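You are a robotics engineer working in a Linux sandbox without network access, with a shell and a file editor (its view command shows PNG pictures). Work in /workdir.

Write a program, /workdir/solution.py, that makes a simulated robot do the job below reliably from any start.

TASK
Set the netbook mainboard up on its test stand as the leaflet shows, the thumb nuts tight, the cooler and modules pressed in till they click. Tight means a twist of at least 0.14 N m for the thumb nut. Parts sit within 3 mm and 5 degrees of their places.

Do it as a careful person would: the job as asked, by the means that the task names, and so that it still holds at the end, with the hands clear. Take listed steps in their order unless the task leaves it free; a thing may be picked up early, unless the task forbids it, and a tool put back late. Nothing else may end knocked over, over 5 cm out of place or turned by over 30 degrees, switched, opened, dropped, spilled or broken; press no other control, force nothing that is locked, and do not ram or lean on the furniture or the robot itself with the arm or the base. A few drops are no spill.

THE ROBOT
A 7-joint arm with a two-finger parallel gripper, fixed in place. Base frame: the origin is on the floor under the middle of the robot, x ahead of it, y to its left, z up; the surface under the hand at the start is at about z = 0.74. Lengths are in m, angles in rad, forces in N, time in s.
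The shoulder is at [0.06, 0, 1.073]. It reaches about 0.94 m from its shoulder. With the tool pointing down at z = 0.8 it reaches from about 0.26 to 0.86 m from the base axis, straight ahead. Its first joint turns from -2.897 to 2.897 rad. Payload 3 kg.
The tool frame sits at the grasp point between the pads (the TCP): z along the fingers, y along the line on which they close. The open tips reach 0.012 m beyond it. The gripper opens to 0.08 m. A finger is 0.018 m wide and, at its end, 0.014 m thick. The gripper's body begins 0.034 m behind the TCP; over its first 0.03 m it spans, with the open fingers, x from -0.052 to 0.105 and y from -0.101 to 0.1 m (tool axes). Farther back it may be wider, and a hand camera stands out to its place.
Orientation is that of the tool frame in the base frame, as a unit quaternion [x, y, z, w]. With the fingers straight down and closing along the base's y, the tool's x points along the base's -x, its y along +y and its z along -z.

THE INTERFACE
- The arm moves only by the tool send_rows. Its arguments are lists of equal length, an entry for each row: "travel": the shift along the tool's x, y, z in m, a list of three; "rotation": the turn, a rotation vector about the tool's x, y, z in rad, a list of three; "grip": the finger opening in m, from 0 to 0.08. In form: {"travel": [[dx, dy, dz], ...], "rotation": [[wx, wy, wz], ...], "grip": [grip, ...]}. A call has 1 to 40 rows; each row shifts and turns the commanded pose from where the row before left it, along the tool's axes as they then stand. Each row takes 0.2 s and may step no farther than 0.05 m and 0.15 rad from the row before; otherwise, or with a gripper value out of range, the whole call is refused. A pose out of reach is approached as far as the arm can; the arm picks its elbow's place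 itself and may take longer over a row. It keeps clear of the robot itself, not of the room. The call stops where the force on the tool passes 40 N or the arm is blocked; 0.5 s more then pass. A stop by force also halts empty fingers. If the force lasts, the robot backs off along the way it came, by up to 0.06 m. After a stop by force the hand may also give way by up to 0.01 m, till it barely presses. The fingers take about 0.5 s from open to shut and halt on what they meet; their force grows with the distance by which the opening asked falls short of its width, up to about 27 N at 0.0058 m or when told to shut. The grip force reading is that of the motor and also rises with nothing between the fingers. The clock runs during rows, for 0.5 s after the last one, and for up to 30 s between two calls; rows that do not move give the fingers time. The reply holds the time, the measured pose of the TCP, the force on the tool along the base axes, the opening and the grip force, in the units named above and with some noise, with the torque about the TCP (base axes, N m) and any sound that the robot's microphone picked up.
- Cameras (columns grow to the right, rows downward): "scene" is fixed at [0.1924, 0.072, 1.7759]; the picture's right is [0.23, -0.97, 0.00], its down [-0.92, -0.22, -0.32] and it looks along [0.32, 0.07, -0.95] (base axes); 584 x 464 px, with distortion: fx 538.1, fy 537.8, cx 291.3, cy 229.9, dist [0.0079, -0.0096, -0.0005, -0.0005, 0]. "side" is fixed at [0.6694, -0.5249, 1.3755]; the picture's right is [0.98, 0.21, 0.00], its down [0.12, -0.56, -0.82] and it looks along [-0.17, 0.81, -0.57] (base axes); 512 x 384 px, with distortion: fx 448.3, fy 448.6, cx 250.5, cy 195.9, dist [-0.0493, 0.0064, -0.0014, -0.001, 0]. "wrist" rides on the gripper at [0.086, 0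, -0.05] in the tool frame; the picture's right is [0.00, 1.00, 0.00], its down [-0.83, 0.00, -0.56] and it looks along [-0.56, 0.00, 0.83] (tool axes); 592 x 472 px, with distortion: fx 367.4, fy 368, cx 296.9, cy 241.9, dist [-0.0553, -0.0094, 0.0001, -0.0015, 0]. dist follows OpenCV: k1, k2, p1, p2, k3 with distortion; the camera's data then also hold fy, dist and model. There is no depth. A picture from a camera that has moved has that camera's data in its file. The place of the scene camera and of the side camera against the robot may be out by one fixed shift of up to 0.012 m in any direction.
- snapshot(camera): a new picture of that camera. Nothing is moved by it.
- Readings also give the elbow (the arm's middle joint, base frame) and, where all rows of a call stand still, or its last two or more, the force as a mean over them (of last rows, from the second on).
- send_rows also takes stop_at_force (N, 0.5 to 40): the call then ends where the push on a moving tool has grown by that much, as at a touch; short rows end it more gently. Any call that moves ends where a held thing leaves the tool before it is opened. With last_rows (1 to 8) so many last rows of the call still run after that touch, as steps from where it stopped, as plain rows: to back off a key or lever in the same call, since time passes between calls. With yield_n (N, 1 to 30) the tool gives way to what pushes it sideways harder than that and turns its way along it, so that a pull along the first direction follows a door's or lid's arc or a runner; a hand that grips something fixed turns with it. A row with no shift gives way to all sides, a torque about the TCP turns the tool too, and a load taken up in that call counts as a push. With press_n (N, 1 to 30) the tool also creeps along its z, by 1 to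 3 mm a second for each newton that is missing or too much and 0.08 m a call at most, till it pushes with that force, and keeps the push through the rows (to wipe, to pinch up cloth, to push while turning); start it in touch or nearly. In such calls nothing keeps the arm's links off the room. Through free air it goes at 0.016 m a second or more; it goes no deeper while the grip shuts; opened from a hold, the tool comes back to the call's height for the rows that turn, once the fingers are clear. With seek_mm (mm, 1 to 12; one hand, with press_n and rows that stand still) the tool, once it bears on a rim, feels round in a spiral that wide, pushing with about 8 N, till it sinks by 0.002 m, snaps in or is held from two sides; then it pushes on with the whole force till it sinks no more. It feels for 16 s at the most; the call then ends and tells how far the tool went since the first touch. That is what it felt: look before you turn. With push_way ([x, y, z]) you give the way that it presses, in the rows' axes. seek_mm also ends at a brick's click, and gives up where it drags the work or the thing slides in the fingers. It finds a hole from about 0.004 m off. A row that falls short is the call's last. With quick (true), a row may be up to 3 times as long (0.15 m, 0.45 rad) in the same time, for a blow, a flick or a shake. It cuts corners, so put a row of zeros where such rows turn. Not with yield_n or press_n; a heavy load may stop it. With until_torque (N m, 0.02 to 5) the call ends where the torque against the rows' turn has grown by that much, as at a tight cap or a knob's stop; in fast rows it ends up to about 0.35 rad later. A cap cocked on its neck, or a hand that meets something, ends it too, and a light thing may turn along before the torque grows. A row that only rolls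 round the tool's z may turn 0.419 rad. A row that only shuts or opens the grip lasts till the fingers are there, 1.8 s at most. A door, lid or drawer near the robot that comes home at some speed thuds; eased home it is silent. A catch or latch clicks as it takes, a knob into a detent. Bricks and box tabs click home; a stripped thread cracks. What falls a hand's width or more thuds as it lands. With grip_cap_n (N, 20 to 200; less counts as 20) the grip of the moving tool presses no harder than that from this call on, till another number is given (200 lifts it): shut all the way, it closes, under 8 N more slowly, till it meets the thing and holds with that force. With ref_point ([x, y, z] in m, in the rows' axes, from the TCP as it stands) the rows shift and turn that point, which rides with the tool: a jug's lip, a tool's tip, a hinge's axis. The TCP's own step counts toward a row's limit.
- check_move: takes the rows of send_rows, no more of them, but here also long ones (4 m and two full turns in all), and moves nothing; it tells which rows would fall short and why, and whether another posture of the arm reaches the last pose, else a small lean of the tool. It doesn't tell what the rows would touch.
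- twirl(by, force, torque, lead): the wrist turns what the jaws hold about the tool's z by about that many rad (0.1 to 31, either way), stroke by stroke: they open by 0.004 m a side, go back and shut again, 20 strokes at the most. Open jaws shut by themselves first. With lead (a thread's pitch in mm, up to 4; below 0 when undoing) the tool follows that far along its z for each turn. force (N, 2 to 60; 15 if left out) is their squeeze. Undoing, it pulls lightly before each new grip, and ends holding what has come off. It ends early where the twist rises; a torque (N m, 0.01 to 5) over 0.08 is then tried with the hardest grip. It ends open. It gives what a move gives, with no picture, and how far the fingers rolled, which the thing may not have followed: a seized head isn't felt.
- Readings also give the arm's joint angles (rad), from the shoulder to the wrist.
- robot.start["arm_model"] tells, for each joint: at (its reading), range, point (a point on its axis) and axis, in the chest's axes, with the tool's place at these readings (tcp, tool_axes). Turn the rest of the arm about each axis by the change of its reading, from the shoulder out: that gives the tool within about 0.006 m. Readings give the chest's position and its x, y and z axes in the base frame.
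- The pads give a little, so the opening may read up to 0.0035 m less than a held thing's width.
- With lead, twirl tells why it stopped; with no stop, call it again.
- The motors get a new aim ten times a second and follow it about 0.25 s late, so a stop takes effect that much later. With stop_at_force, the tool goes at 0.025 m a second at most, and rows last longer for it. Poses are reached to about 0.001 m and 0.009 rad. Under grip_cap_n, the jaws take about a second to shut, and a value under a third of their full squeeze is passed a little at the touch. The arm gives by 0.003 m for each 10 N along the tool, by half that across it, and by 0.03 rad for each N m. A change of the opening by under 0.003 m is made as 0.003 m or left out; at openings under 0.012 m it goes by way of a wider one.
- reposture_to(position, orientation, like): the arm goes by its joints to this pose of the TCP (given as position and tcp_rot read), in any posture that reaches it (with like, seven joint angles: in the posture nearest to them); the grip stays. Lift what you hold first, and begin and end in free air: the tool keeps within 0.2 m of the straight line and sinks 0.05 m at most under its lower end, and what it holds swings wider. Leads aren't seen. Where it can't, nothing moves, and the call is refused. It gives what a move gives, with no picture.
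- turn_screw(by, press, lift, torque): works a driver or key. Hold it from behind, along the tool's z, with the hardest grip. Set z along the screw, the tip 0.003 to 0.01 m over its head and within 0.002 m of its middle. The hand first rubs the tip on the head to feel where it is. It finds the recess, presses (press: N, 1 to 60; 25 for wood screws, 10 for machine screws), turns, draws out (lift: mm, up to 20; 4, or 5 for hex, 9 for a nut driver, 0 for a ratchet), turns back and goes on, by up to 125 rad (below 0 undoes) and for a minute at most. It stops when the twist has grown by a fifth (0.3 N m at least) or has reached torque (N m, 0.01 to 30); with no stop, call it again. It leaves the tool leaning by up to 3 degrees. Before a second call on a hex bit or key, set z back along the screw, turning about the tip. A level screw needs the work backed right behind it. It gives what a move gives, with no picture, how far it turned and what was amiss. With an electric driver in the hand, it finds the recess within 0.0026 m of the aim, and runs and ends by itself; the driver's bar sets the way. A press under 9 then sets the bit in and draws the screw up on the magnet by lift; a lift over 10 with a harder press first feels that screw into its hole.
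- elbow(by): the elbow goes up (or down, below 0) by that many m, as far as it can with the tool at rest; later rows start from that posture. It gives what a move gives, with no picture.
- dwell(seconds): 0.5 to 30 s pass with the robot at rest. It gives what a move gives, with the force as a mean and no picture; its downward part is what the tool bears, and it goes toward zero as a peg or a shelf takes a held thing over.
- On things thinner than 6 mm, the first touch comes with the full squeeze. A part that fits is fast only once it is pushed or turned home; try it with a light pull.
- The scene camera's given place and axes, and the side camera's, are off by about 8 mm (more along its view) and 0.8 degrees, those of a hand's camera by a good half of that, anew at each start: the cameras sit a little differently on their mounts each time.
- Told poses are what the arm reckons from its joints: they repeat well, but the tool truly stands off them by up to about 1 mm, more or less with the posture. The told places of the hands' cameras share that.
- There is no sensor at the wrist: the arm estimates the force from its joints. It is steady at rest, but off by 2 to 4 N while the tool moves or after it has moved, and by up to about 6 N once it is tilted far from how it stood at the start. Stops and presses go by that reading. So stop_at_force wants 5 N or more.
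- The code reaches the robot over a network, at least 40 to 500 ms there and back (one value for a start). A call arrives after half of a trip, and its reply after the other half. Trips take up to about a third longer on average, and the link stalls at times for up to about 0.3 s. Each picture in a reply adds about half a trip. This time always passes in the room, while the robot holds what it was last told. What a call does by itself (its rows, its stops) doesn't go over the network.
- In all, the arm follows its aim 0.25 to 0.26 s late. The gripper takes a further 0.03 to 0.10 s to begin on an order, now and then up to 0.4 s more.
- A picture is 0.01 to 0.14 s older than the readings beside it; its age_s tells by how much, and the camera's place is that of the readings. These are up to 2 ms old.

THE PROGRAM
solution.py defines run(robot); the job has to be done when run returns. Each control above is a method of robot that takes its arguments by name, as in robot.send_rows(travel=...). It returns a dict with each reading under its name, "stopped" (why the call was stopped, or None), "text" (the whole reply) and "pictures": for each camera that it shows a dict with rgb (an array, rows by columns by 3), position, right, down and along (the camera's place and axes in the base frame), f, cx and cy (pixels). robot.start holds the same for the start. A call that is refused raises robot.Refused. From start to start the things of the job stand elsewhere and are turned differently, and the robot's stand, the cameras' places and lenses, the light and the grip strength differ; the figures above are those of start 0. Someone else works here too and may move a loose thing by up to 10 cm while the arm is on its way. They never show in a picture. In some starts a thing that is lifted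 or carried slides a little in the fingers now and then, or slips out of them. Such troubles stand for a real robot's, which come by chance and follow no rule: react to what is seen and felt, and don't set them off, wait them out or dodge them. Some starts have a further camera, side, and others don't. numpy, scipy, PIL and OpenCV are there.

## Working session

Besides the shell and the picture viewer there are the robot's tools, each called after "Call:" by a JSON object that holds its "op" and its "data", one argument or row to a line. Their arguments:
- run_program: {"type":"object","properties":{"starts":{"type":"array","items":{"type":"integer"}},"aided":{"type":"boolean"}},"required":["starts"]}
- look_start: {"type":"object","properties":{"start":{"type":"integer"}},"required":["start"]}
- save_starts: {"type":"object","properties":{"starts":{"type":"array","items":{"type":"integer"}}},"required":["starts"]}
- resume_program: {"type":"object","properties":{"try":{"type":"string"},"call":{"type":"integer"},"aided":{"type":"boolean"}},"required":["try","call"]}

Start 0 reads:
t: 0.0
position: [0.1998, 0.4189, 1.0795]
tcp_rot: [0.0, 1.0, 0.0, 0.0]
ft_force: [0.0, 0.0, 0.0]
ft_torque: [0.0, 0.0, 0.0]
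finger_gap: 0.0799
finger_force: 0.0
joint angles: [1.23, -0.325, 0.017, 2.398, 0.005, 1.07, 1.244]
elbow: [0.051, -0.021, 1.3991]
chest position: [-0.0, 0.0002, 1.0731]
chest axes: [[1.0, 0.0, 0.0], [0.0, 1.0, 0.0], [0.0, 0.0, 1.0]]
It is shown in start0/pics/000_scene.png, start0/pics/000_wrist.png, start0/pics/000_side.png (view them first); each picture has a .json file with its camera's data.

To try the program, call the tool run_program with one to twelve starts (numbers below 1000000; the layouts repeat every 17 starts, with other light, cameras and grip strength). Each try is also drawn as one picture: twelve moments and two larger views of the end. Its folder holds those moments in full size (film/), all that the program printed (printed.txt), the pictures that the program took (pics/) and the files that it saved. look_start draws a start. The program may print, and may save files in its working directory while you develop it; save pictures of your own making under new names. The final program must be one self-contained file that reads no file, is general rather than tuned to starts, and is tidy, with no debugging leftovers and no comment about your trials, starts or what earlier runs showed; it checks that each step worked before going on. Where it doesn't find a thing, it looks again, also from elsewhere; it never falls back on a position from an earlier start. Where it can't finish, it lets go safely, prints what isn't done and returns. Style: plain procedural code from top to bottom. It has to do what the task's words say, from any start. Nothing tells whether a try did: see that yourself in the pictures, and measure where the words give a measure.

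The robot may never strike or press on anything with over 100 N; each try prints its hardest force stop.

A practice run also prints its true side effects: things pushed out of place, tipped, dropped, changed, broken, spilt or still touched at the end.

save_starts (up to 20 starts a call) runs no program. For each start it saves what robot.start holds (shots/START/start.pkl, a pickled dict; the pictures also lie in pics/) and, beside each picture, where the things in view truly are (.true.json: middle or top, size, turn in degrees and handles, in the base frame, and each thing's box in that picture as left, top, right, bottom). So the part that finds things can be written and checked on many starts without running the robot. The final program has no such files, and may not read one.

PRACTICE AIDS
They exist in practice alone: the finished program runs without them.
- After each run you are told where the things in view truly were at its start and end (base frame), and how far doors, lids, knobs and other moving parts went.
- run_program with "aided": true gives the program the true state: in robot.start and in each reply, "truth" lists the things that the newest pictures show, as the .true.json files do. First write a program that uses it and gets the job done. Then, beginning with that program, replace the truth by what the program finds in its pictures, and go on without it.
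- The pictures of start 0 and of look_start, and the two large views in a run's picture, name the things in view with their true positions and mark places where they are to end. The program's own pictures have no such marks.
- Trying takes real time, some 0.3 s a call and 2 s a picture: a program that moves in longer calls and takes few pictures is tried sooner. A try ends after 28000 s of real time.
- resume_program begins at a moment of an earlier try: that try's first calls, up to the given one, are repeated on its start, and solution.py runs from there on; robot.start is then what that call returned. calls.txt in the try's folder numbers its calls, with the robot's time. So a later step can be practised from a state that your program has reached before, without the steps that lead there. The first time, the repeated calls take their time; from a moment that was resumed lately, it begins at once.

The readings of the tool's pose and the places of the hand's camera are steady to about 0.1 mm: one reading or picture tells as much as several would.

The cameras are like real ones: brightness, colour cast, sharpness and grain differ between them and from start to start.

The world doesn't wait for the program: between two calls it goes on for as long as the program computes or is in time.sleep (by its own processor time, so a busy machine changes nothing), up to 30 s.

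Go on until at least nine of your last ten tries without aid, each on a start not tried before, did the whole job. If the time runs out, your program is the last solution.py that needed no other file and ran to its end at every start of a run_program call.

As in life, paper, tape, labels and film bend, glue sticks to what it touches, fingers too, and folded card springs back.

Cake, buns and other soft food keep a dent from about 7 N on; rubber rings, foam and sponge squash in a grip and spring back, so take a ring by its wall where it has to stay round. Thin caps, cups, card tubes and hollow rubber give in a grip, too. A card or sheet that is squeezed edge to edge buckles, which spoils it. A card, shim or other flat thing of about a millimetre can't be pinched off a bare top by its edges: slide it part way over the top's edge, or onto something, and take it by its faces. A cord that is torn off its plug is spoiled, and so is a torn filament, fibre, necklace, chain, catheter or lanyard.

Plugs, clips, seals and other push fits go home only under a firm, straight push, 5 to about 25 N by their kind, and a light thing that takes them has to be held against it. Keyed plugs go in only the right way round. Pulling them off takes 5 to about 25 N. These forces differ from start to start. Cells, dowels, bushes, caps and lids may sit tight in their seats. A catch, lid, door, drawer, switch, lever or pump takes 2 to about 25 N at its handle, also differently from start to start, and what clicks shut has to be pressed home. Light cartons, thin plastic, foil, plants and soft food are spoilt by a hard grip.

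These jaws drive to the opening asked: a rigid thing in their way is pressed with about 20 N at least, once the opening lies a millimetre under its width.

```bash
cd /workdir; ls -laR . | head -50; cat start0/pics/*.json; nproc; python3 -c "import cv2,numpy,scipy;print(cv2.__version__,numpy.__version__,scipy.__version__)"
```

```text
.:
total 16
drwxr-xr-x  4 agent agent 4096 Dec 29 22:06 .
drwxr-xr-x 22 root  root  4096 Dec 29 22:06 ..
drwxr-xr-x  2 agent agent 4096 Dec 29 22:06 pics
drwxr-xr-x  3 agent agent 4096 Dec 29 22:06 start0

./pics:
total 8
drwxr-xr-x 2 agent agent 4096 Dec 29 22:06 .
drwxr-xr-x 4 agent agent 4096 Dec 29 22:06 ..

./start0:
total 12
drwxr-xr-x 3 agent agent 4096 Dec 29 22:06 .
drwxr-xr-x 4 agent agent 4096 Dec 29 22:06 ..
drwxr-xr-x 2 agent agent 4096 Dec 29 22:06 pics

./start0/pics:
total 1072
drwxr-xr-x 2 agent agent   4096 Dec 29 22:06 .
drwxr-xr-x 3 agent agent   4096 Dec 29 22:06 ..
-rw-r--r-- 1 agent agent    273 Jan  1  1970 000_scene.json
-rw-r--r-- 1 agent agent 398756 Jan  1  1970 000_scene.png
-rw-r--r-- 1 agent agent    276 Jan  1  1970 000_side.json
-rw-r--r-- 1 agent agent 295185 Jan  1  1970 000_side.png
-rw-r--r-- 1 agent agent    274 Jan  1  1970 000_wrist.json
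-rw-r--r-- 1 agent agent 373714 Jan  1  1970 000_wrist.png
{"position": [0.1924, 0.072, 1.7759], "right": [0.23, -0.9732, 0.0], "down": [-0.9206, -0.2176, -0.3243], "along": [0.3156, 0.0746, -0.946], "f": 538.1, "cx": 291.3, "cy": 229.9, "fy": 537.8, "dist": [0.0079, -0.0096, -0.0005, -0.0005, 0], "model": "radial", "age_s": 0.04}{"position": [0.6694, -0.5249, 1.3755], "right": [0.9784, 0.2066, 0.0], "down": [0.1172, -0.555, -0.8236], "along": [-0.1701, 0.8058, -0.5672], "f": 448.3, "cx": 250.5, "cy": 195.9, "fy": 448.6, "dist": [-0.0493, 0.0064, -0.0014, -0.001, 0], "model": "radial", "age_s": 0.042}{"position": [0.1138, 0.4191, 1.1303], "right": [-0.0003, 1.0, 0.0016], "down": [0.827, -0.0007, 0.5622], "along": [0.5622, 0.0014, -0.827], "f": 367.4, "cx": 296.9, "cy": 241.9, "fy": 368.0, "dist": [-0.0553, -0.0094, 0.0001, -0.0015, 0], "model": "radial", "age_s": 0.029}2
4.12.0 2.3.5 1.16.1
```

View /workdir/start0/pics/000_scene.png

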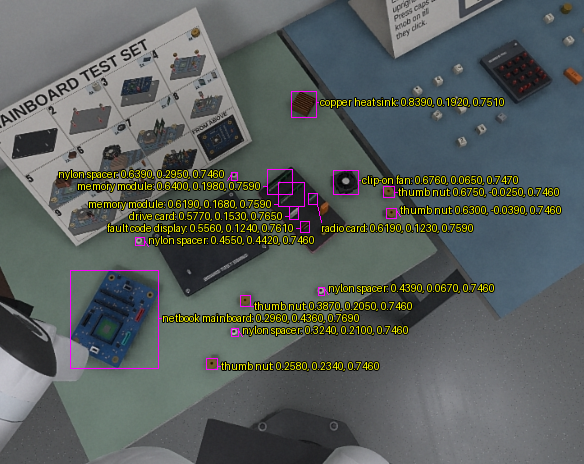

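View /workdir/start0/pics/000_wrist.png

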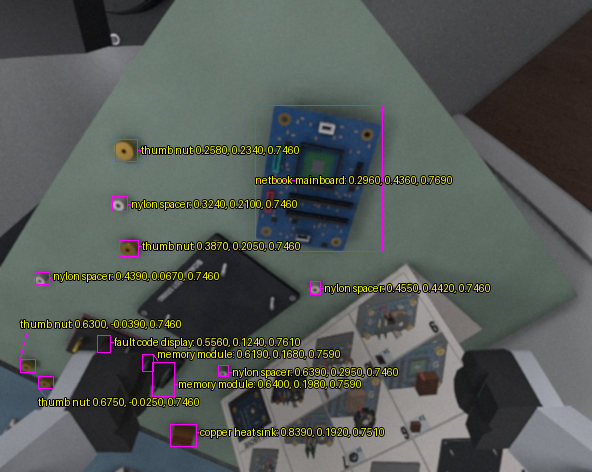

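View /workdir/start0/pics/000_side.png

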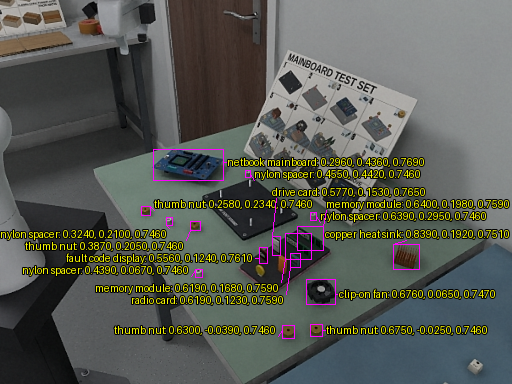

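Call:
{"op": "save_starts", "data": {
  "starts": [0,1,2,3,4,5,6,7,8,9,10,11,12,13,14,15,16]
}}

```text
shots/0: start.pkl, pics/000_scene.true.json, pics/000_wrist.true.json, pics/000_side.true.json
shots/1: start.pkl, pics/000_scene.true.json, pics/000_wrist.true.json, pics/000_side.true.json
shots/2: start.pkl, pics/000_scene.true.json, pics/000_wrist.true.json, pics/000_side.true.json
shots/3: start.pkl, pics/000_scene.true.json, pics/000_wrist.true.json, pics/000_side.true.json
shots/4: start.pkl, pics/000_scene.true.json, pics/000_wrist.true.json, pics/000_side.true.json
shots/5: start.pkl, pics/000_scene.true.json, pics/000_wrist.true.json, pics/000_side.true.json
shots/6: start.pkl, pics/000_scene.true.json, pics/000_wrist.true.json, pics/000_side.true.json
shots/7: start.pkl, pics/000_scene.true.json, pics/000_wrist.true.json, pics/000_side.true.json
shots/8: start.pkl, pics/000_scene.true.json, pics/000_wrist.true.json, pics/000_side.true.json
shots/9: start.pkl, pics/000_scene.true.json, pics/000_wrist.true.json, pics/000_side.true.json
shots/10: start.pkl, pics/000_scene.true.json, pics/000_wrist.true.json, pics/000_side.true.json
shots/11: start.pkl, pics/000_scene.true.json, pics/000_wrist.true.json, pics/000_side.true.json
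shots/12: start.pkl, pics/000_scene.true.json, pics/000_wrist.true.json, pics/000_side.true.json
shots/13: start.pkl, pics/000_scene.true.json, pics/000_wrist.true.json, pics/000_side.true.json
shots/14: start.pkl, pics/000_scene.true.json, pics/000_wrist.true.json, pics/000_side.true.json
shots/15: start.pkl, pics/000_scene.true.json, pics/000_wrist.true.json, pics/000_side.true.json
shots/16: start.pkl, pics/000_scene.true.json, pics/000_wrist.true.json, pics/000_side.true.json
```

Call:
{"op": "look_start", "data": {
  "start": 1
}}

```text
t: 0.0
position: [0.435, 0.2145, 1.0855]
tcp_rot: [0.0, 1.0, 0.0, 0.0]
ft_force: [0.0, 0.0, 0.0]
ft_torque: [0.0, 0.0, 0.0]
finger_gap: 0.08
finger_force: 0.1
joint angles: [0.499, -0.361, 0.019, 2.414, 0.007, 1.087, 0.513]
elbow: [0.029, -0.015, 1.3982]
chest position: [0.0001, 0.0002, 1.0731]
chest axes: [[1.0, 0.0, 0.0], [0.0, 1.0, 0.0], [0.0, 0.0, 1.0]]
pictures: runs/002_start1/pics/000_scene.png, runs/002_start1/pics/000_wrist.png, runs/002_start1/pics/000_side.png
```

```bash
cd /workdir; ls shots/0 shots/0/pics; cat shots/0/pics/000_scene.true.json; echo; python3 -c "
import pickle
s=pickle.load(open('shots/0/start.pkl','rb'))
for k,v in s.items():
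    if k=='pictures':
        for c,p in v.items(): print(c,{a:(b if a!='rgb' else b.shape) for a,b in p.items()})
    else: print(k,v)
"
```

```text
shots/0:
pics
start.pkl

shots/0/pics:
000_scene.json
000_scene.png
000_scene.true.json
000_side.json
000_side.png
000_side.true.json
000_wrist.json
000_wrist.png
000_wrist.true.json
{"time_s": 0.0, "things": [{"name": "nylon spacer", "centre": [0.455, 0.442, 0.746], "size": [0.013, 0.012, 0.012], "yaw": -36.0, "tilt": 0, "foot_top_z": [0.74, 0.752], "box": [135, 237, 144, 245]}, {"name": "nylon spacer", "centre": [0.324, 0.21, 0.746], "size": [0.013, 0.012, 0.012], "yaw": -6.0, "tilt": 0, "foot_top_z": [0.74, 0.752], "box": [231, 328, 238, 336]}, {"name": "nylon spacer", "centre": [0.439, 0.067, 0.746], "size": [0.013, 0.012, 0.012], "yaw": -104.0, "tilt": 0, "foot_top_z": [0.74, 0.752], "box": [318, 287, 324, 295]}, {"name": "nylon spacer", "centre": [0.639, 0.295, 0.746], "size": [0.013, 0.012, 0.012], "yaw": -164.0, "tilt": 0, "foot_top_z": [0.74, 0.752], "box": [231, 172, 237, 180]}, {"name": "netbook mainboard", "centre": [0.296, 0.436, 0.769], "size": [0.156, 0.108, 0.013], "yaw": -11.0, "tilt": 0, "foot_top_z": [0.762, 0.775], "box": [70, 270, 158, 368]}, {"name": "thumb nut", "centre": [0.387, 0.205, 0.746], "size": [0.02, 0.019, 0.013], "yaw": 34.0, "tilt": 0, "foot_top_z": [0.74, 0.753], "box": [240, 295, 250, 306]}, {"name": "thumb nut", "centre": [0.675, -0.025, 0.746], "size": [0.02, 0.019, 0.013], "yaw": -30.0, "tilt": 0, "foot_top_z": [0.74, 0.753], "box": [383, 186, 394, 197]}, {"name": "thumb nut", "centre": [0.258, 0.234, 0.746], "size": [0.02, 0.019, 0.013], "yaw": -161.0, "tilt": 0, "foot_top_z": [0.74, 0.753], "box": [206, 358, 217, 369]}, {"name": "thumb nut", "centre": [0.63, -0.039, 0.746], "size":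 [0.02, 0.019, 0.013], "yaw": 70.0, "tilt": 0, "foot_top_z": [0.74, 0.753], "box": [386, 208, 396, 218]}, {"name": "copper heat sink", "centre": [0.839, 0.192, 0.751], "size": [0.04, 0.04, 0.022], "yaw": 75.0, "tilt": 0, "foot_top_z": [0.74, 0.762], "box": [291, 91, 316, 117]}, {"name": "clip-on fan", "centre": [0.676, 0.065, 0.747], "size": [0.045, 0.045, 0.015], "yaw": -149.0, "tilt": 0, "foot_top_z": [0.74, 0.755], "box": [333, 170, 358, 194]}, {"name": "memory module", "centre": [0.64, 0.198, 0.759], "size": [0.003, 0.068, 0.03], "yaw": -126.0, "tilt": 3, "foot_top_z": [0.744, 0.774], "box": [267, 169, 292, 194]}, {"name": "memory module", "centre": [0.619, 0.168, 0.759], "size": [0.003, 0.068, 0.03], "yaw": -126.0, "tilt": 3, "foot_top_z": [0.744, 0.774], "box": [278, 182, 304, 206]}, {"name": "drive card", "centre": [0.577, 0.153, 0.765], "size": [0.022, 0.003, 0.042], "yaw": -36.0, "tilt": 3, "foot_top_z": [0.744, 0.786], "box": [289, 206, 298, 219]}, {"name": "radio card", "centre": [0.619, 0.123, 0.759], "size": [0.022, 0.003, 0.03], "yaw": -36.0, "tilt": 3, "foot_top_z": [0.744, 0.774], "box": [308, 193, 317, 204]}, {"name": "fault code display", "centre": [0.556, 0.124, 0.761], "size": [0.022, 0.003, 0.034], "yaw": -36.0, "tilt": 3, "foot_top_z": [0.744, 0.778], "box": [300, 221, 309, 232]}]}
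stopped None
text t: 0.0
position: [0.1998, 0.4189, 1.0795]
tcp_rot: [0.0, 1.0, 0.0, 0.0]
ft_force: [0.0, 0.0, 0.0]
ft_torque: [0.0, 0.0, 0.0]
finger_gap: 0.0799
finger_force: 0.0
joint angles: [1.23, -0.325, 0.017, 2.398, 0.005, 1.07, 1.244]
elbow: [0.051, -0.021, 1.3991]
chest position: [-0.0, 0.0002, 1.0731]
chest axes: [[1.0, 0.0, 0.0], [0.0, 1.0, 0.0], [0.0, 0.0, 1.0]]
t 0.0
position [0.1998, 0.4189, 1.0795]
tcp_rot [0.0, 1.0, 0.0, 0.0]
ft_force [0.0, 0.0, 0.0]
ft_torque [0.0, 0.0, 0.0]
finger_gap 0.0799
finger_force 0.0
joint angles [1.23, -0.325, 0.017, 2.398, 0.005, 1.07, 1.244]
elbow [0.051, -0.021, 1.3991]
chest position [-0.0, 0.0002, 1.0731]
chest axes [[1.0, 0.0, 0.0], [0.0, 1.0, 0.0], [0.0, 0.0, 1.0]]
scene {'position': array([0.1924, 0.072 , 1.7759]), 'right': array([ 0.23  , -0.9732,  0.    ]), 'down': array([-0.9206, -0.2176, -0.3243]), 'along': array([ 0.3156,  0.0746, -0.946 ]), 'f': 538.1, 'cx': 291.3, 'cy': 229.9, 'fy': 537.8, 'dist': array([ 0.0079, -0.0096, -0.0005, -0.0005,  0.    ]), 'model': 'radial', 'age_s': 0.04, 'rgb': (464, 584, 3)}
wrist {'position': array([0.1138, 0.4191, 1.1303]), 'right': array([-3.0e-04,  1.0e+00,  1.6e-03]), 'down': array([ 8.270e-01, -7.000e-04,  5.622e-01]), 'along': array([ 0.5622,  0.0014, -0.827 ]), 'f': 367.4, 'cx': 296.9, 'cy': 241.9, 'fy': 368.0, 'dist': array([-0.0553, -0.0094,  0.0001, -0.0015,  0.    ]), 'model': 'radial', 'age_s': 0.029, 'rgb': (472, 592, 3)}
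side {'position': array([ 0.6694, -0.5249,  1.3755]), 'right': array([0.9784, 0.2066, 0.    ]), 'down': array([ 0.1172, -0.555 , -0.8236]), 'along': array([-0.1701,  0.8058, -0.5672]), 'f': 448.3, 'cx': 250.5, 'cy': 195.9, 'fy': 448.6, 'dist': array([-0.0493,  0.0064, -0.0014, -0.001 ,  0.    ]), 'model': 'radial', 'age_s': 0.042, 'rgb': (384, 512, 3)}
arm_model {'at': [1.23063, -0.32498, 0.01693, 2.39721, 0.00611, 1.06919, 1.2439], 'range': [[-2.86234, 2.86234], [-1.72788, 1.72788], [-2.86234, 2.86234], [0.10472, 3.03687], [-2.86234, 2.86234], [-0.57596, 3.12414], [-3.64774, 2.07694]], 'point': [[0.06, 0.0, 0.0], [0.06, 0.0, 0.0], [0.0263, -0.0951, 0.2995], [0.0511, -0.021, 0.3258], [0.1715, 0.3356, 0.2136], [0.1715, 0.3356, 0.2136], [0.1998, 0.419, 0.1066]], 'axis': [[0.0, 0.0, 1.0], [-0.9427, 0.3336, 0.0], [-0.1065, -0.301, 0.9476], [-0.948, 0.3184, -0.0054], [0.2816, 0.8304, -0.4807], [-0.947, 0.3211, -0.0001], [0.0001, 0.0001, -1.0]], 'slides': [False, False, False, False, False, False, False], 'tcp': [0.1998, 0.419, 0.0066], 'tool_axes': [[-1.0, 0.0, -0.0001], [0.0, 1.0, 0.0001], [0.0001, 0.0001, -1.0]]}
```

View /workdir/runs/002_start1/pics/000_scene.png

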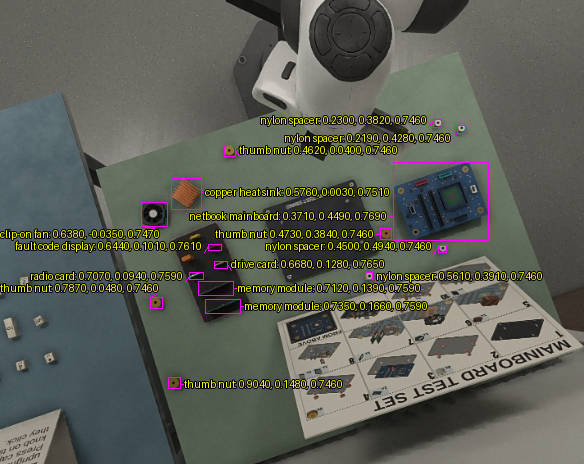

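```bash
cd /workdir; mkdir -p tmp; cat > mont.py <<'E'
import sys,cv2,numpy as np
def mont(files,out,cols=3,scale=1.0,labels=None):
    ims=[cv2.imread(f) if isinstance(f,str) else f for f in files]
    ims=[cv2.resize(i,None,fx=scale,fy=scale,interpolation=cv2.INTER_CUBIC) for i in ims]
    h=max(i.shape[0] for i in ims);w=max(i.shape[1] for i in ims)
    rows=(len(ims)+cols-1)//cols
    M=np.zeros((rows*h,cols*w,3),np.uint8)
    for k,i in enumerate(ims):
        r,c=divmod(k,cols)
        i=i.copy()
        t=labels[k] if labels else (files[k][-28:] if isinstance(files[k],str) else str(k))
        cv2.putText(i,t,(3,12),0,0.4,(0,255,255),1)
        M[r*h:r*h+i.shape[0],c*w:c*w+i.shape[1]]=i
    cv2.imwrite(out,M)
if __name__=='__main__':
    mont(sys.argv[4:],sys.argv[1],int(sys.argv[2]),float(sys.argv[3]))
E
python3 mont.py tmp/a.png 3 1 shots/{0,1,2,3,4,5,6,7,8}/pics/000_scene.png
python3 mont.py tmp/b.png 3 1 shots/{9,10,11,12,13,14,15,16}/pics/000_scene.png
```

```text
(no output)
```

View /workdir/tmp/a.png

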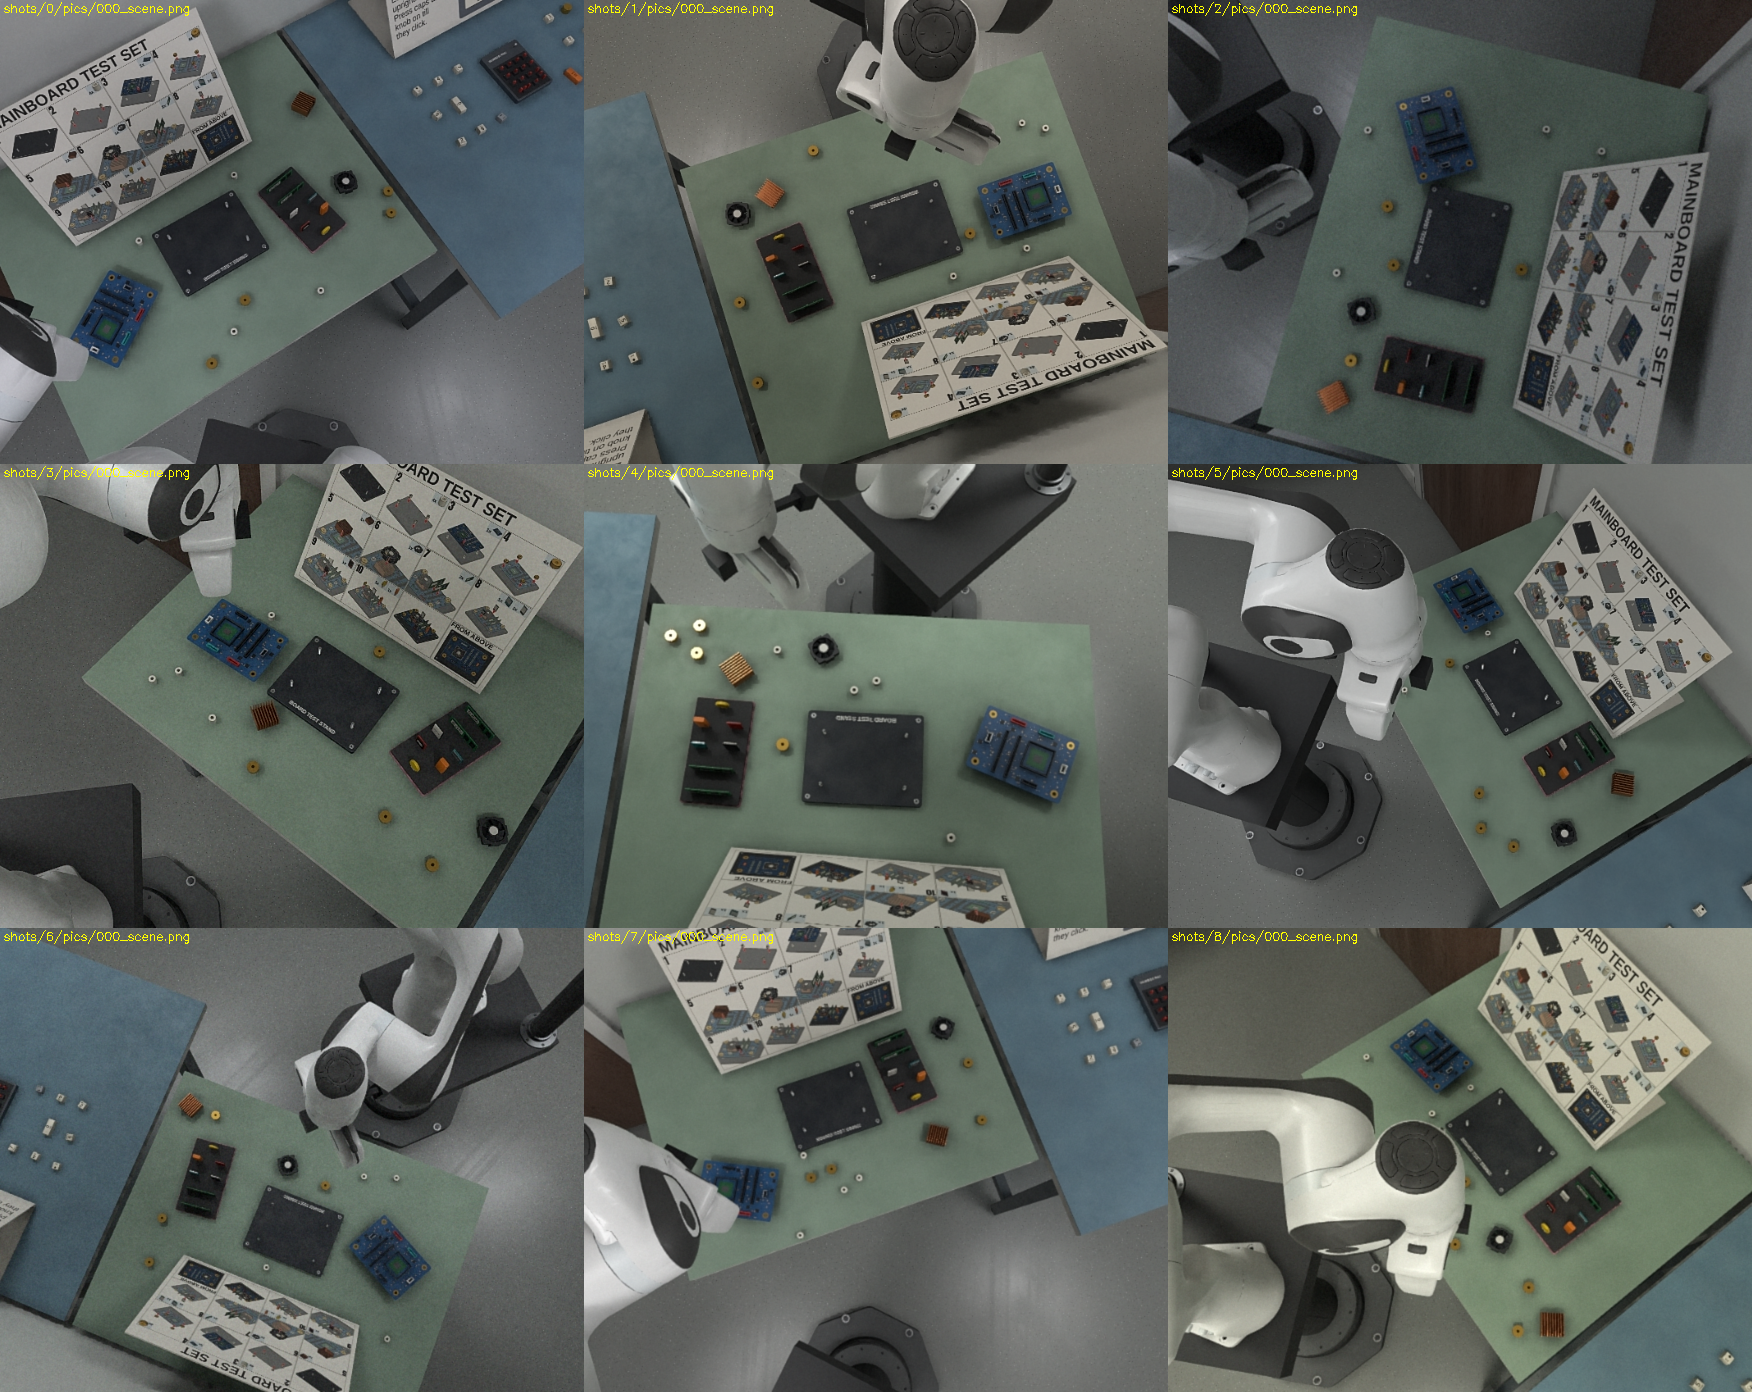

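View /workdir/tmp/b.png

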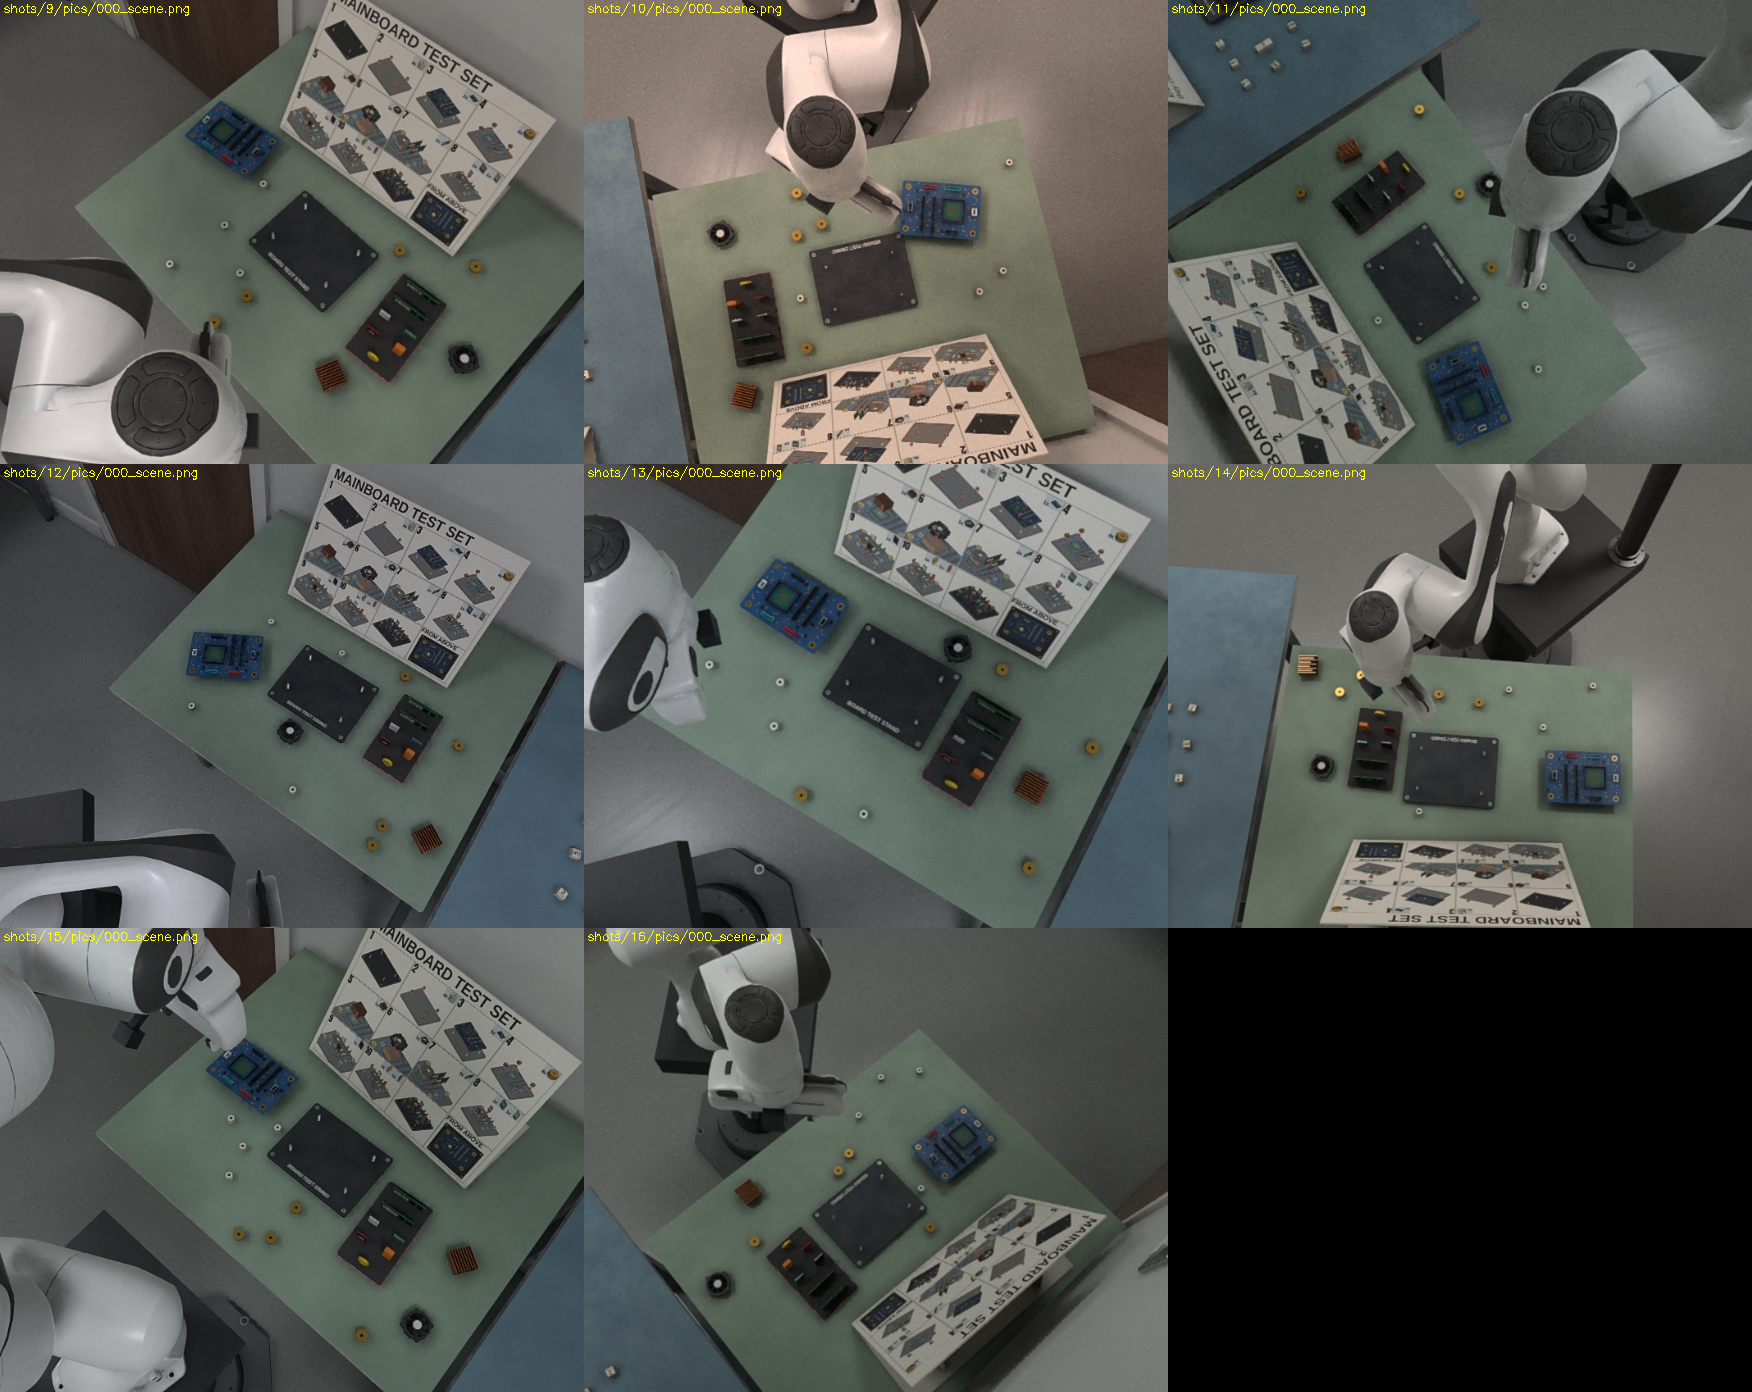

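```bash
cd /workdir; python3 -c "
import json,pickle,numpy as np
for s in range(17):
    d={}
    for c in ['scene','side','wrist']:
        for t in json.load(open(f'shots/{s}/pics/000_{c}.true.json'))['things']:
            d[(t['name'],tuple(t['centre']))]=t
    st=pickle.load(open(f'shots/{s}/start.pkl','rb'))
    print(s,st['position'],st['chest position'],[(c,p['rgb'].shape[:2],p['f']) for c,p in st['pictures'].items()], st['pictures']['scene']['position'])
    print('   ',' | '.join(f\"{t['name'][:12]} {t['centre'][0]:.3f},{t['centre'][1]:.3f} {t['yaw']:.0f}\" for t in d.values()))
print(set(k for t in d.values() for k in t))
"
```

```text
0 [0.1998, 0.4189, 1.0795] [-0.0, 0.0002, 1.0731] [('scene', (464, 584), 538.1), ('wrist', (472, 592), 367.4), ('side', (384, 512), 448.3)] [0.1924 0.072  1.7759]
    nylon spacer 0.455,0.442 -36 | nylon spacer 0.324,0.210 -6 | nylon spacer 0.439,0.067 -104 | nylon spacer 0.639,0.295 -164 | netbook main 0.296,0.436 -11 | thumb nut 0.387,0.205 34 | thumb nut 0.675,-0.025 -30 | thumb nut 0.258,0.234 -161 | thumb nut 0.630,-0.039 70 | copper heat  0.839,0.192 75 | clip-on fan 0.676,0.065 -149 | memory modul 0.640,0.198 -126 | memory modul 0.619,0.168 -126 | drive card 0.577,0.153 -36 | radio card 0.619,0.123 -36 | fault code d 0.556,0.124 -36
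1 [0.435, 0.2145, 1.0855] [0.0001, 0.0002, 1.0731] [('scene', (464, 584), 547.6), ('wrist', (472, 592), 367.4), ('side', (384, 512), 495.7)] [0.6395 0.2656 1.8176]
    nylon spacer 0.230,0.382 -150 | nylon spacer 0.450,0.494 152 | nylon spacer 0.561,0.391 -26 | nylon spacer 0.219,0.428 -114 | netbook main 0.371,0.449 -45 | thumb nut 0.473,0.384 45 | thumb nut 0.462,0.040 -28 | thumb nut 0.787,0.048 144 | thumb nut 0.904,0.148 140 | copper heat  0.576,0.003 81 | clip-on fan 0.638,-0.035 29 | memory modul 0.735,0.166 -131 | memory modul 0.712,0.139 -131 | drive card 0.668,0.128 -41 | radio card 0.707,0.094 -41 | fault code d 0.644,0.101 -41
2 [0.4724, 0.1104, 1.0454] [-0.0, 0.0001, 1.0729] [('scene', (464, 584), 571.1), ('wrist', (472, 592), 367.4), ('side', (384, 512), 443.2)] [0.6831 0.2862 1.7574]
    nylon spacer 0.579,0.645 -56 | nylon spacer 0.333,0.305 55 | nylon spacer 0.528,0.133 63 | nylon spacer 0.494,0.582 -89 | netbook main 0.406,0.405 -14 | thumb nut 0.471,0.267 169 | thumb nut 0.687,0.412 -81 | thumb nut 0.672,0.081 -98 | thumb nut 0.567,0.224 135 | copper heat  0.709,0.027 -93 | clip-on fan 0.608,0.137 76 | memory modul 0.808,0.233 -134 | memory modul 0.783,0.207 -134 | drive card 0.738,0.198 -44 | radio card 0.776,0.163 -44 | fault code d 0.714,0.172 -44
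3 [0.35, 0.437, 1.0364] [-0.0002, 0.0002, 1.0729] [('scene', (464, 584), 587.2), ('wrist', (472, 592), 367.4), ('side', (384, 512), 495.7)] [ 0.3868 -0.0848  1.6937]
    nylon spacer 0.305,0.314 -171 | nylon spacer 0.251,0.414 -2 | nylon spacer 0.431,0.510 86 | nylon spacer 0.203,0.403 -113 | netbook main 0.363,0.459 -42 | thumb nut 0.620,0.407 77 | thumb nut 0.571,0.105 -137 | thumb nut 0.629,0.021 4 | thumb nut 0.366,0.216 28 | copper heat  0.396,0.307 102 | clip-on fan 0.738,0.060 -6 | memory modul 0.761,0.242 -154 | memory modul 0.729,0.226 -154 | drive card 0.684,0.234 -64 | radio card 0.707,0.187 -64 | fault code d 0.652,0.218 -64
4 [0.4198, 0.0872, 0.9918] [-0.0, -0.0002, 1.073] [('scene', (464, 584), 623.5), ('wrist', (472, 592), 367.4), ('side', (384, 512), 422.5)] [0.5762 0.4858 1.7246]
    nylon spacer 0.438,0.524 52 | nylon spacer 0.351,0.257 128 | nylon spacer 0.438,0.105 4 | nylon spacer 0.389,0.245 16 | netbook main 0.262,0.507 -66 | thumb nut 0.507,-0.017 -144 | thumb nut 0.541,0.020 -168 | thumb nut 0.555,-0.034 174 | thumb nut 0.536,0.236 175 | copper heat  0.510,0.088 -5 | clip-on fan 0.379,0.156 -101 | memory modul 0.669,0.220 -137 | memory modul 0.643,0.195 -137 | drive card 0.598,0.189 -47 | radio card 0.634,0.151 -47 | fault code d 0.572,0.164 -47
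5 [0.3987, 0.0978, 1.0826] [-0.0001, 0.0001, 1.0731] [('scene', (464, 584), 481.2), ('wrist', (472, 592), 367.4), ('side', (384, 512), 474.7)] [ 0.5544 -0.166   1.7264]
    nylon spacer 0.335,0.223 83 | nylon spacer 0.474,0.415 156 | nylon spacer 0.304,0.394 -129 | nylon spacer 0.363,0.263 -49 | netbook main 0.407,0.484 -45 | thumb nut 0.411,0.316 21 | thumb nut 0.552,0.048 -41 | thumb nut 0.643,-0.033 121 | thumb nut 0.573,-0.017 90 | copper heat  0.829,0.147 5 | clip-on fan 0.732,0.018 122 | memory modul 0.763,0.224 -135 | memory modul 0.738,0.199 -135 | drive card 0.693,0.191 -46 | radio card 0.730,0.154 -45 | fault code d 0.667,0.166 -45
6 [0.4253, 0.2333, 1.0625] [-0.0001, -0.0, 1.0731] [('scene', (464, 584), 613.4), ('wrist', (472, 592), 367.4), ('side', (384, 512), 452.1)] [0.5786 0.4399 2.1384]
    nylon spacer 0.296,0.358 -163 | nylon spacer 0.464,0.672 107 | nylon spacer 0.363,0.326 105 | nylon spacer 0.647,0.426 147 | netbook main 0.386,0.514 -73 | thumb nut 0.883,0.312 -30 | thumb nut 0.821,0.232 127 | thumb nut 0.452,0.310 -123 | thumb nut 0.620,0.058 119 | copper heat  0.665,0.014 -158 | clip-on fan 0.512,0.233 -99 | memory modul 0.740,0.240 -128 | memory modul 0.718,0.212 -128 | drive card 0.674,0.199 -38 | radio card 0.715,0.167 -38 | fault code d 0.652,0.171 -38
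7 [0.3507, 0.4367, 1.0585] [-0.0002, 0.0001, 1.073] [('scene', (464, 584), 495.4), ('wrist', (472, 592), 367.4), ('side', (384, 512), 476.1)] [0.3978 0.1449 1.7798]
    nylon spacer 0.480,0.264 148 | nylon spacer 0.516,0.248 -24 | nylon spacer 0.508,0.373 -38 | nylon spacer 0.358,0.303 98 | netbook main 0.382,0.458 -71 | thumb nut 0.740,0.068 89 | thumb nut 0.473,0.337 -29 | thumb nut 0.507,0.307 0 | thumb nut 0.844,0.147 -93 | copper heat  0.670,0.140 -168 | clip-on fan 0.894,0.229 90 | memory modul 0.815,0.321 -131 | memory modul 0.791,0.294 -131 | drive card 0.747,0.283 -41 | radio card 0.786,0.249 -41 | fault code d 0.724,0.256 -41
8 [0.403, 0.1296, 0.9897] [0.0002, 0.0, 1.0729] [('scene', (464, 584), 484.0), ('wrist', (472, 592), 367.4), ('side', (384, 512), 400.3)] [ 0.4658 -0.0086  1.6868]
    nylon spacer 0.356,0.368 50 | nylon spacer 0.339,0.409 -89 | nylon spacer 0.174,0.521 163 | nylon spacer 0.409,0.481 -108 | netbook main 0.315,0.540 -39 | thumb nut 0.429,0.147 -169 | thumb nut 0.575,0.089 -43 | thumb nut 0.564,0.011 -21 | thumb nut 0.430,0.272 137 | copper heat  0.623,0.032 -84 | clip-on fan 0.511,0.168 -18 | memory modul 0.694,0.301 -135 | memory modul 0.668,0.275 -135 | drive card 0.624,0.267 -45 | radio card 0.660,0.231 -45 | fault code d 0.598,0.242 -45
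9 [0.4704, -0.0048, 1.0249] [0.0002, 0.0, 1.0729] [('scene', (464, 584), 575.3), ('wrist', (472, 592), 367.4), ('side', (384, 512), 495.7)] [ 0.5563 -0.041   1.7185]
    nylon spacer 0.501,0.470 -92 | nylon spacer 0.337,0.308 -50 | nylon spacer 0.431,0.384 130 | nylon spacer 0.463,0.290 -33 | netbook main 0.440,0.564 -38 | thumb nut 0.422,0.201 10 | thumb nut 0.749,0.333 154 | thumb nut 0.881,0.302 -138 | thumb nut 0.476,0.247 -21 | copper heat  0.619,0.111 -159 | clip-on fan 0.840,0.138 -80 | memory modul 0.779,0.249 -130 | memory modul 0.756,0.221 -130 | drive card 0.712,0.209 -40 | radio card 0.752,0.176 -40 | fault code d 0.689,0.181 -40
10 [0.4259, 0.3108, 1.0024] [-0.0002, -0.0002, 1.073] [('scene', (464, 584), 529.1), ('wrist', (472, 592), 367.4), ('side', (384, 512), 420.6)] [0.5271 0.4355 1.8041]
    nylon spacer 0.363,0.635 156 | nylon spacer 0.423,0.616 74 | nylon spacer 0.622,0.327 -111 | nylon spacer 0.169,0.533 41 | netbook main 0.329,0.467 -62 | thumb nut 0.523,0.253 111 | thumb nut 0.695,0.390 -105 | thumb nut 0.452,0.206 -109 | thumb nut 0.477,0.283 -40 | copper heat  0.834,0.339 110 | clip-on fan 0.601,0.125 67 | memory modul 0.756,0.320 -137 | memory modul 0.730,0.295 -137 | drive card 0.685,0.288 -47 | radio card 0.721,0.251 -47 | fault code d 0.659,0.264 -47
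11 [0.4025, 0.369, 1.0762] [-0.0001, 0.0, 1.073] [('scene', (464, 584), 504.5), ('wrist', (472, 592), 367.4), ('side', (384, 512), 480.0)] [0.4533 0.5413 1.7232]
    nylon spacer 0.313,0.569 -87 | nylon spacer 0.354,0.456 -111 | nylon spacer 0.626,0.532 -122 | nylon spacer 0.325,0.416 54 | netbook main 0.436,0.631 -57 | thumb nut 0.429,0.396 18 | thumb nut 0.628,0.094 98 | thumb nut 0.515,0.259 -14 | thumb nut 0.831,0.310 146 | copper heat  0.754,0.206 -52 | clip-on fan 0.459,0.229 -135 | memory modul 0.722,0.334 -130 | memory modul 0.698,0.307 -130 | drive card 0.654,0.295 -40 | radio card 0.694,0.262 -40 | fault code d 0.631,0.268 -40
12 [0.4898, -0.1295, 0.9856] [0.0, 0.0001, 1.0729] [('scene', (464, 584), 490.1), ('wrist', (472, 592), 367.4), ('side', (384, 512), 398.9)] [ 0.5084 -0.0849  1.6866]
    nylon spacer 0.387,0.351 104 | nylon spacer 0.582,0.529 98 | nylon spacer 0.723,0.422 154 | nylon spacer 0.563,0.142 -22 | netbook main 0.471,0.452 -14 | thumb nut 0.844,0.343 112 | thumb nut 0.717,0.045 54 | thumb nut 0.690,0.015 -139 | thumb nut 0.908,0.173 90 | copper heat  0.792,0.009 -76 | clip-on fan 0.579,0.261 -143 | memory modul 0.855,0.261 -135 | memory modul 0.830,0.236 -135 | drive card 0.785,0.228 -45 | radio card 0.822,0.191 -45 | fault code d 0.760,0.202 -45
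13 [0.2931, 0.4148, 0.9994] [-0.0, 0.0, 1.0731] [('scene', (464, 584), 607.1), ('wrist', (472, 592), 367.4), ('side', (384, 512), 434.4)] [0.4605 0.1268 1.7411]
    nylon spacer 0.378,0.425 120 | nylon spacer 0.352,0.355 -58 | nylon spacer 0.270,0.485 127 | nylon spacer 0.459,0.181 136 | netbook main 0.432,0.549 -48 | thumb nut 0.370,0.234 -80 | thumb nut 0.687,0.036 -43 | thumb nut 0.846,0.189 -168 | thumb nut 0.744,0.352 -101 | copper heat  0.730,0.152 -45 | clip-on fan 0.682,0.408 -5 | memory modul 0.708,0.287 -137 | memory modul 0.681,0.262 -137 | drive card 0.636,0.255 -47 | radio card 0.672,0.218 -47 | fault code d 0.610,0.231 -47
14 [0.4955, 0.1627, 0.9921] [0.0001, -0.0, 1.0732] [('scene', (464, 584), 623.5), ('wrist', (472, 592), 367.4), ('side', (384, 512), 409.1)] [0.6395 0.5102 2.0335]
    nylon spacer 0.281,0.362 -36 | nylon spacer 0.134,0.363 -63 | nylon spacer 0.594,0.329 59 | nylon spacer 0.280,0.251 -156 | netbook main 0.294,0.495 -43 | thumb nut 0.349,0.232 22 | thumb nut 0.403,0.161 35 | thumb nut 0.505,0.017 105 | thumb nut 0.564,0.018 22 | copper heat  0.580,-0.076 140 | clip-on fan 0.691,0.124 120 | memory modul 0.631,0.213 -136 | memory modul 0.605,0.188 -136 | drive card 0.560,0.181 -46 | radio card 0.596,0.144 -46 | fault code d 0.534,0.157 -46
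15 [0.4232, 0.1802, 1.0545] [0.0001, 0.0002, 1.0731] [('scene', (464, 584), 545.8), ('wrist', (472, 592), 367.4), ('side', (384, 512), 495.7)] [ 0.1436 -0.2441  1.6868]
    nylon spacer 0.419,0.109 -49 | nylon spacer 0.358,0.087 -84 | nylon spacer 0.491,0.084 -168 | nylon spacer 0.447,0.166 -65 | netbook main 0.543,0.198 -90 | thumb nut 0.294,-0.273 -142 | thumb nut 0.391,-0.048 40 | thumb nut 0.287,-0.004 50 | thumb nut 0.319,-0.051 -151 | copper heat  0.506,-0.327 -126 | clip-on fan 0.367,-0.332 83 | memory modul 0.532,-0.193 -177 | memory modul 0.496,-0.195 -177 | drive card 0.457,-0.171 -87 | radio card 0.460,-0.223 -87 | fault code d 0.421,-0.173 -87
16 [0.4287, 0.2271, 1.0837] [0.0, -0.0001, 1.0728] [('scene', (464, 584), 623.5), ('wrist', (472, 592), 367.4), ('side', (384, 512), 410.0)] [0.8398 0.3712 2.0042]
    nylon spacer 0.432,0.479 -111 | nylon spacer 0.178,0.381 144 | nylon spacer 0.274,0.338 145 | nylon spacer 0.155,0.467 -18 | netbook main 0.330,0.546 -47 | thumb nut 0.514,0.500 -11 | thumb nut 0.364,0.323 33 | thumb nut 0.566,0.148 -59 | thumb nut 0.405,0.303 176 | copper heat  0.464,0.122 134 | clip-on fan 0.655,0.087 22 | memory modul 0.666,0.318 -133 | memory modul 0.642,0.291 -133 | drive card 0.597,0.281 -43 | radio card 0.636,0.246 -43 | fault code d 0.573,0.255 -43
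{'centre', 'box', 'name', 'yaw', 'size', 'foot_top_z', 'tilt'}
```

```bash
cd /workdir; cat > geo.py <<'E'
import numpy as np,cv2,pickle,json
def ray(p,uv):
    K=np.array([[p['f'],0,p['cx']],[0,p['fy'],p['cy']],[0,0,1]])
    n=cv2.undistortPoints(np.array(uv,float).reshape(-1,1,2),K,np.array(p['dist'],float)).reshape(-1,2)
    return n[:,:1]*np.array(p['right'])+n[:,1:]*np.array(p['down'])+np.array(p['along'])
def onz(p,uv,z):
    d=ray(p,uv);o=np.array(p['position'])
    return o+d*((z-o[2])/d[:,2])[:,None]
def tri(ps,uvs):
    A=np.zeros((3,3));b=np.zeros(3)
    for p,uv in zip(ps,uvs):
        d=ray(p,uv)[0];d/=np.linalg.norm(d);M=np.eye(3)-np.outer(d,d);A+=M;b+=M@np.array(p['position'])
    return np.linalg.solve(A,b)
def start(s): return pickle.load(open(f'/workdir/shots/{s}/start.pkl','rb'))
E
python3 -c "
from geo import *
np.set_printoptions(precision=3,suppress=True)
s=start(0);P=s['pictures']
print(onz(P['scene'],[(75,245),(252,141),(153,246),(235,191),(270,245),(186,297)],0.745))
print(tri([P['scene'],P['side']],[(196,8),(420,98)]))
for i in range(17): print(start(i)['arm_model']['point'][0],start(i)['pictures']['wrist']['dist'],start(i)['pictures']['wrist']['cx'])
"
```

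```text
[[0.405 0.567 0.745]
 [0.713 0.282 0.745]
 [0.439 0.415 0.745]
 [0.593 0.287 0.745]
 [0.495 0.188 0.745]
 [0.355 0.321 0.745]]
[0.822 0.392 1.015]
[0.06, 0.0, 0.0] [-0.055 -0.009  0.    -0.002  0.   ] 296.9
[0.06, 0.0, 0.0] [-0.055 -0.009  0.    -0.002  0.   ] 296.9
[0.06, 0.0, 0.0] [-0.055 -0.009  0.    -0.002  0.   ] 296.9
[0.06, 0.0, 0.0] [-0.055 -0.009  0.    -0.002  0.   ] 296.9
[0.06, 0.0, 0.0] [-0.055 -0.009  0.    -0.002  0.   ] 296.9
[0.06, 0.0, 0.0] [-0.055 -0.009  0.    -0.002  0.   ] 296.9
[0.06, 0.0, 0.0] [-0.055 -0.009  0.    -0.002  0.   ] 296.9
[0.06, 0.0, 0.0] [-0.055 -0.009  0.    -0.002  0.   ] 296.9
[0.06, 0.0, 0.0] [-0.055 -0.009  0.    -0.002  0.   ] 296.9
[0.06, 0.0, 0.0] [-0.055 -0.009  0.    -0.002  0.   ] 296.9
[0.06, 0.0, 0.0] [-0.055 -0.009  0.    -0.002  0.   ] 296.9
[0.06, 0.0, 0.0] [-0.055 -0.009  0.    -0.002  0.   ] 296.9
[0.06, 0.0, 0.0] [-0.055 -0.009  0.    -0.002  0.   ] 296.9
[0.06, 0.0, 0.0] [-0.055 -0.009  0.    -0.002  0.   ] 296.9
[0.06, 0.0, 0.0] [-0.055 -0.009  0.    -0.002  0.   ] 296.9
[0.06, 0.0, 0.0] [-0.055 -0.009  0.    -0.002  0.   ] 296.9
[0.06, 0.0, 0.0] [-0.055 -0.009  0.    -0.002  0.   ] 296.9
```

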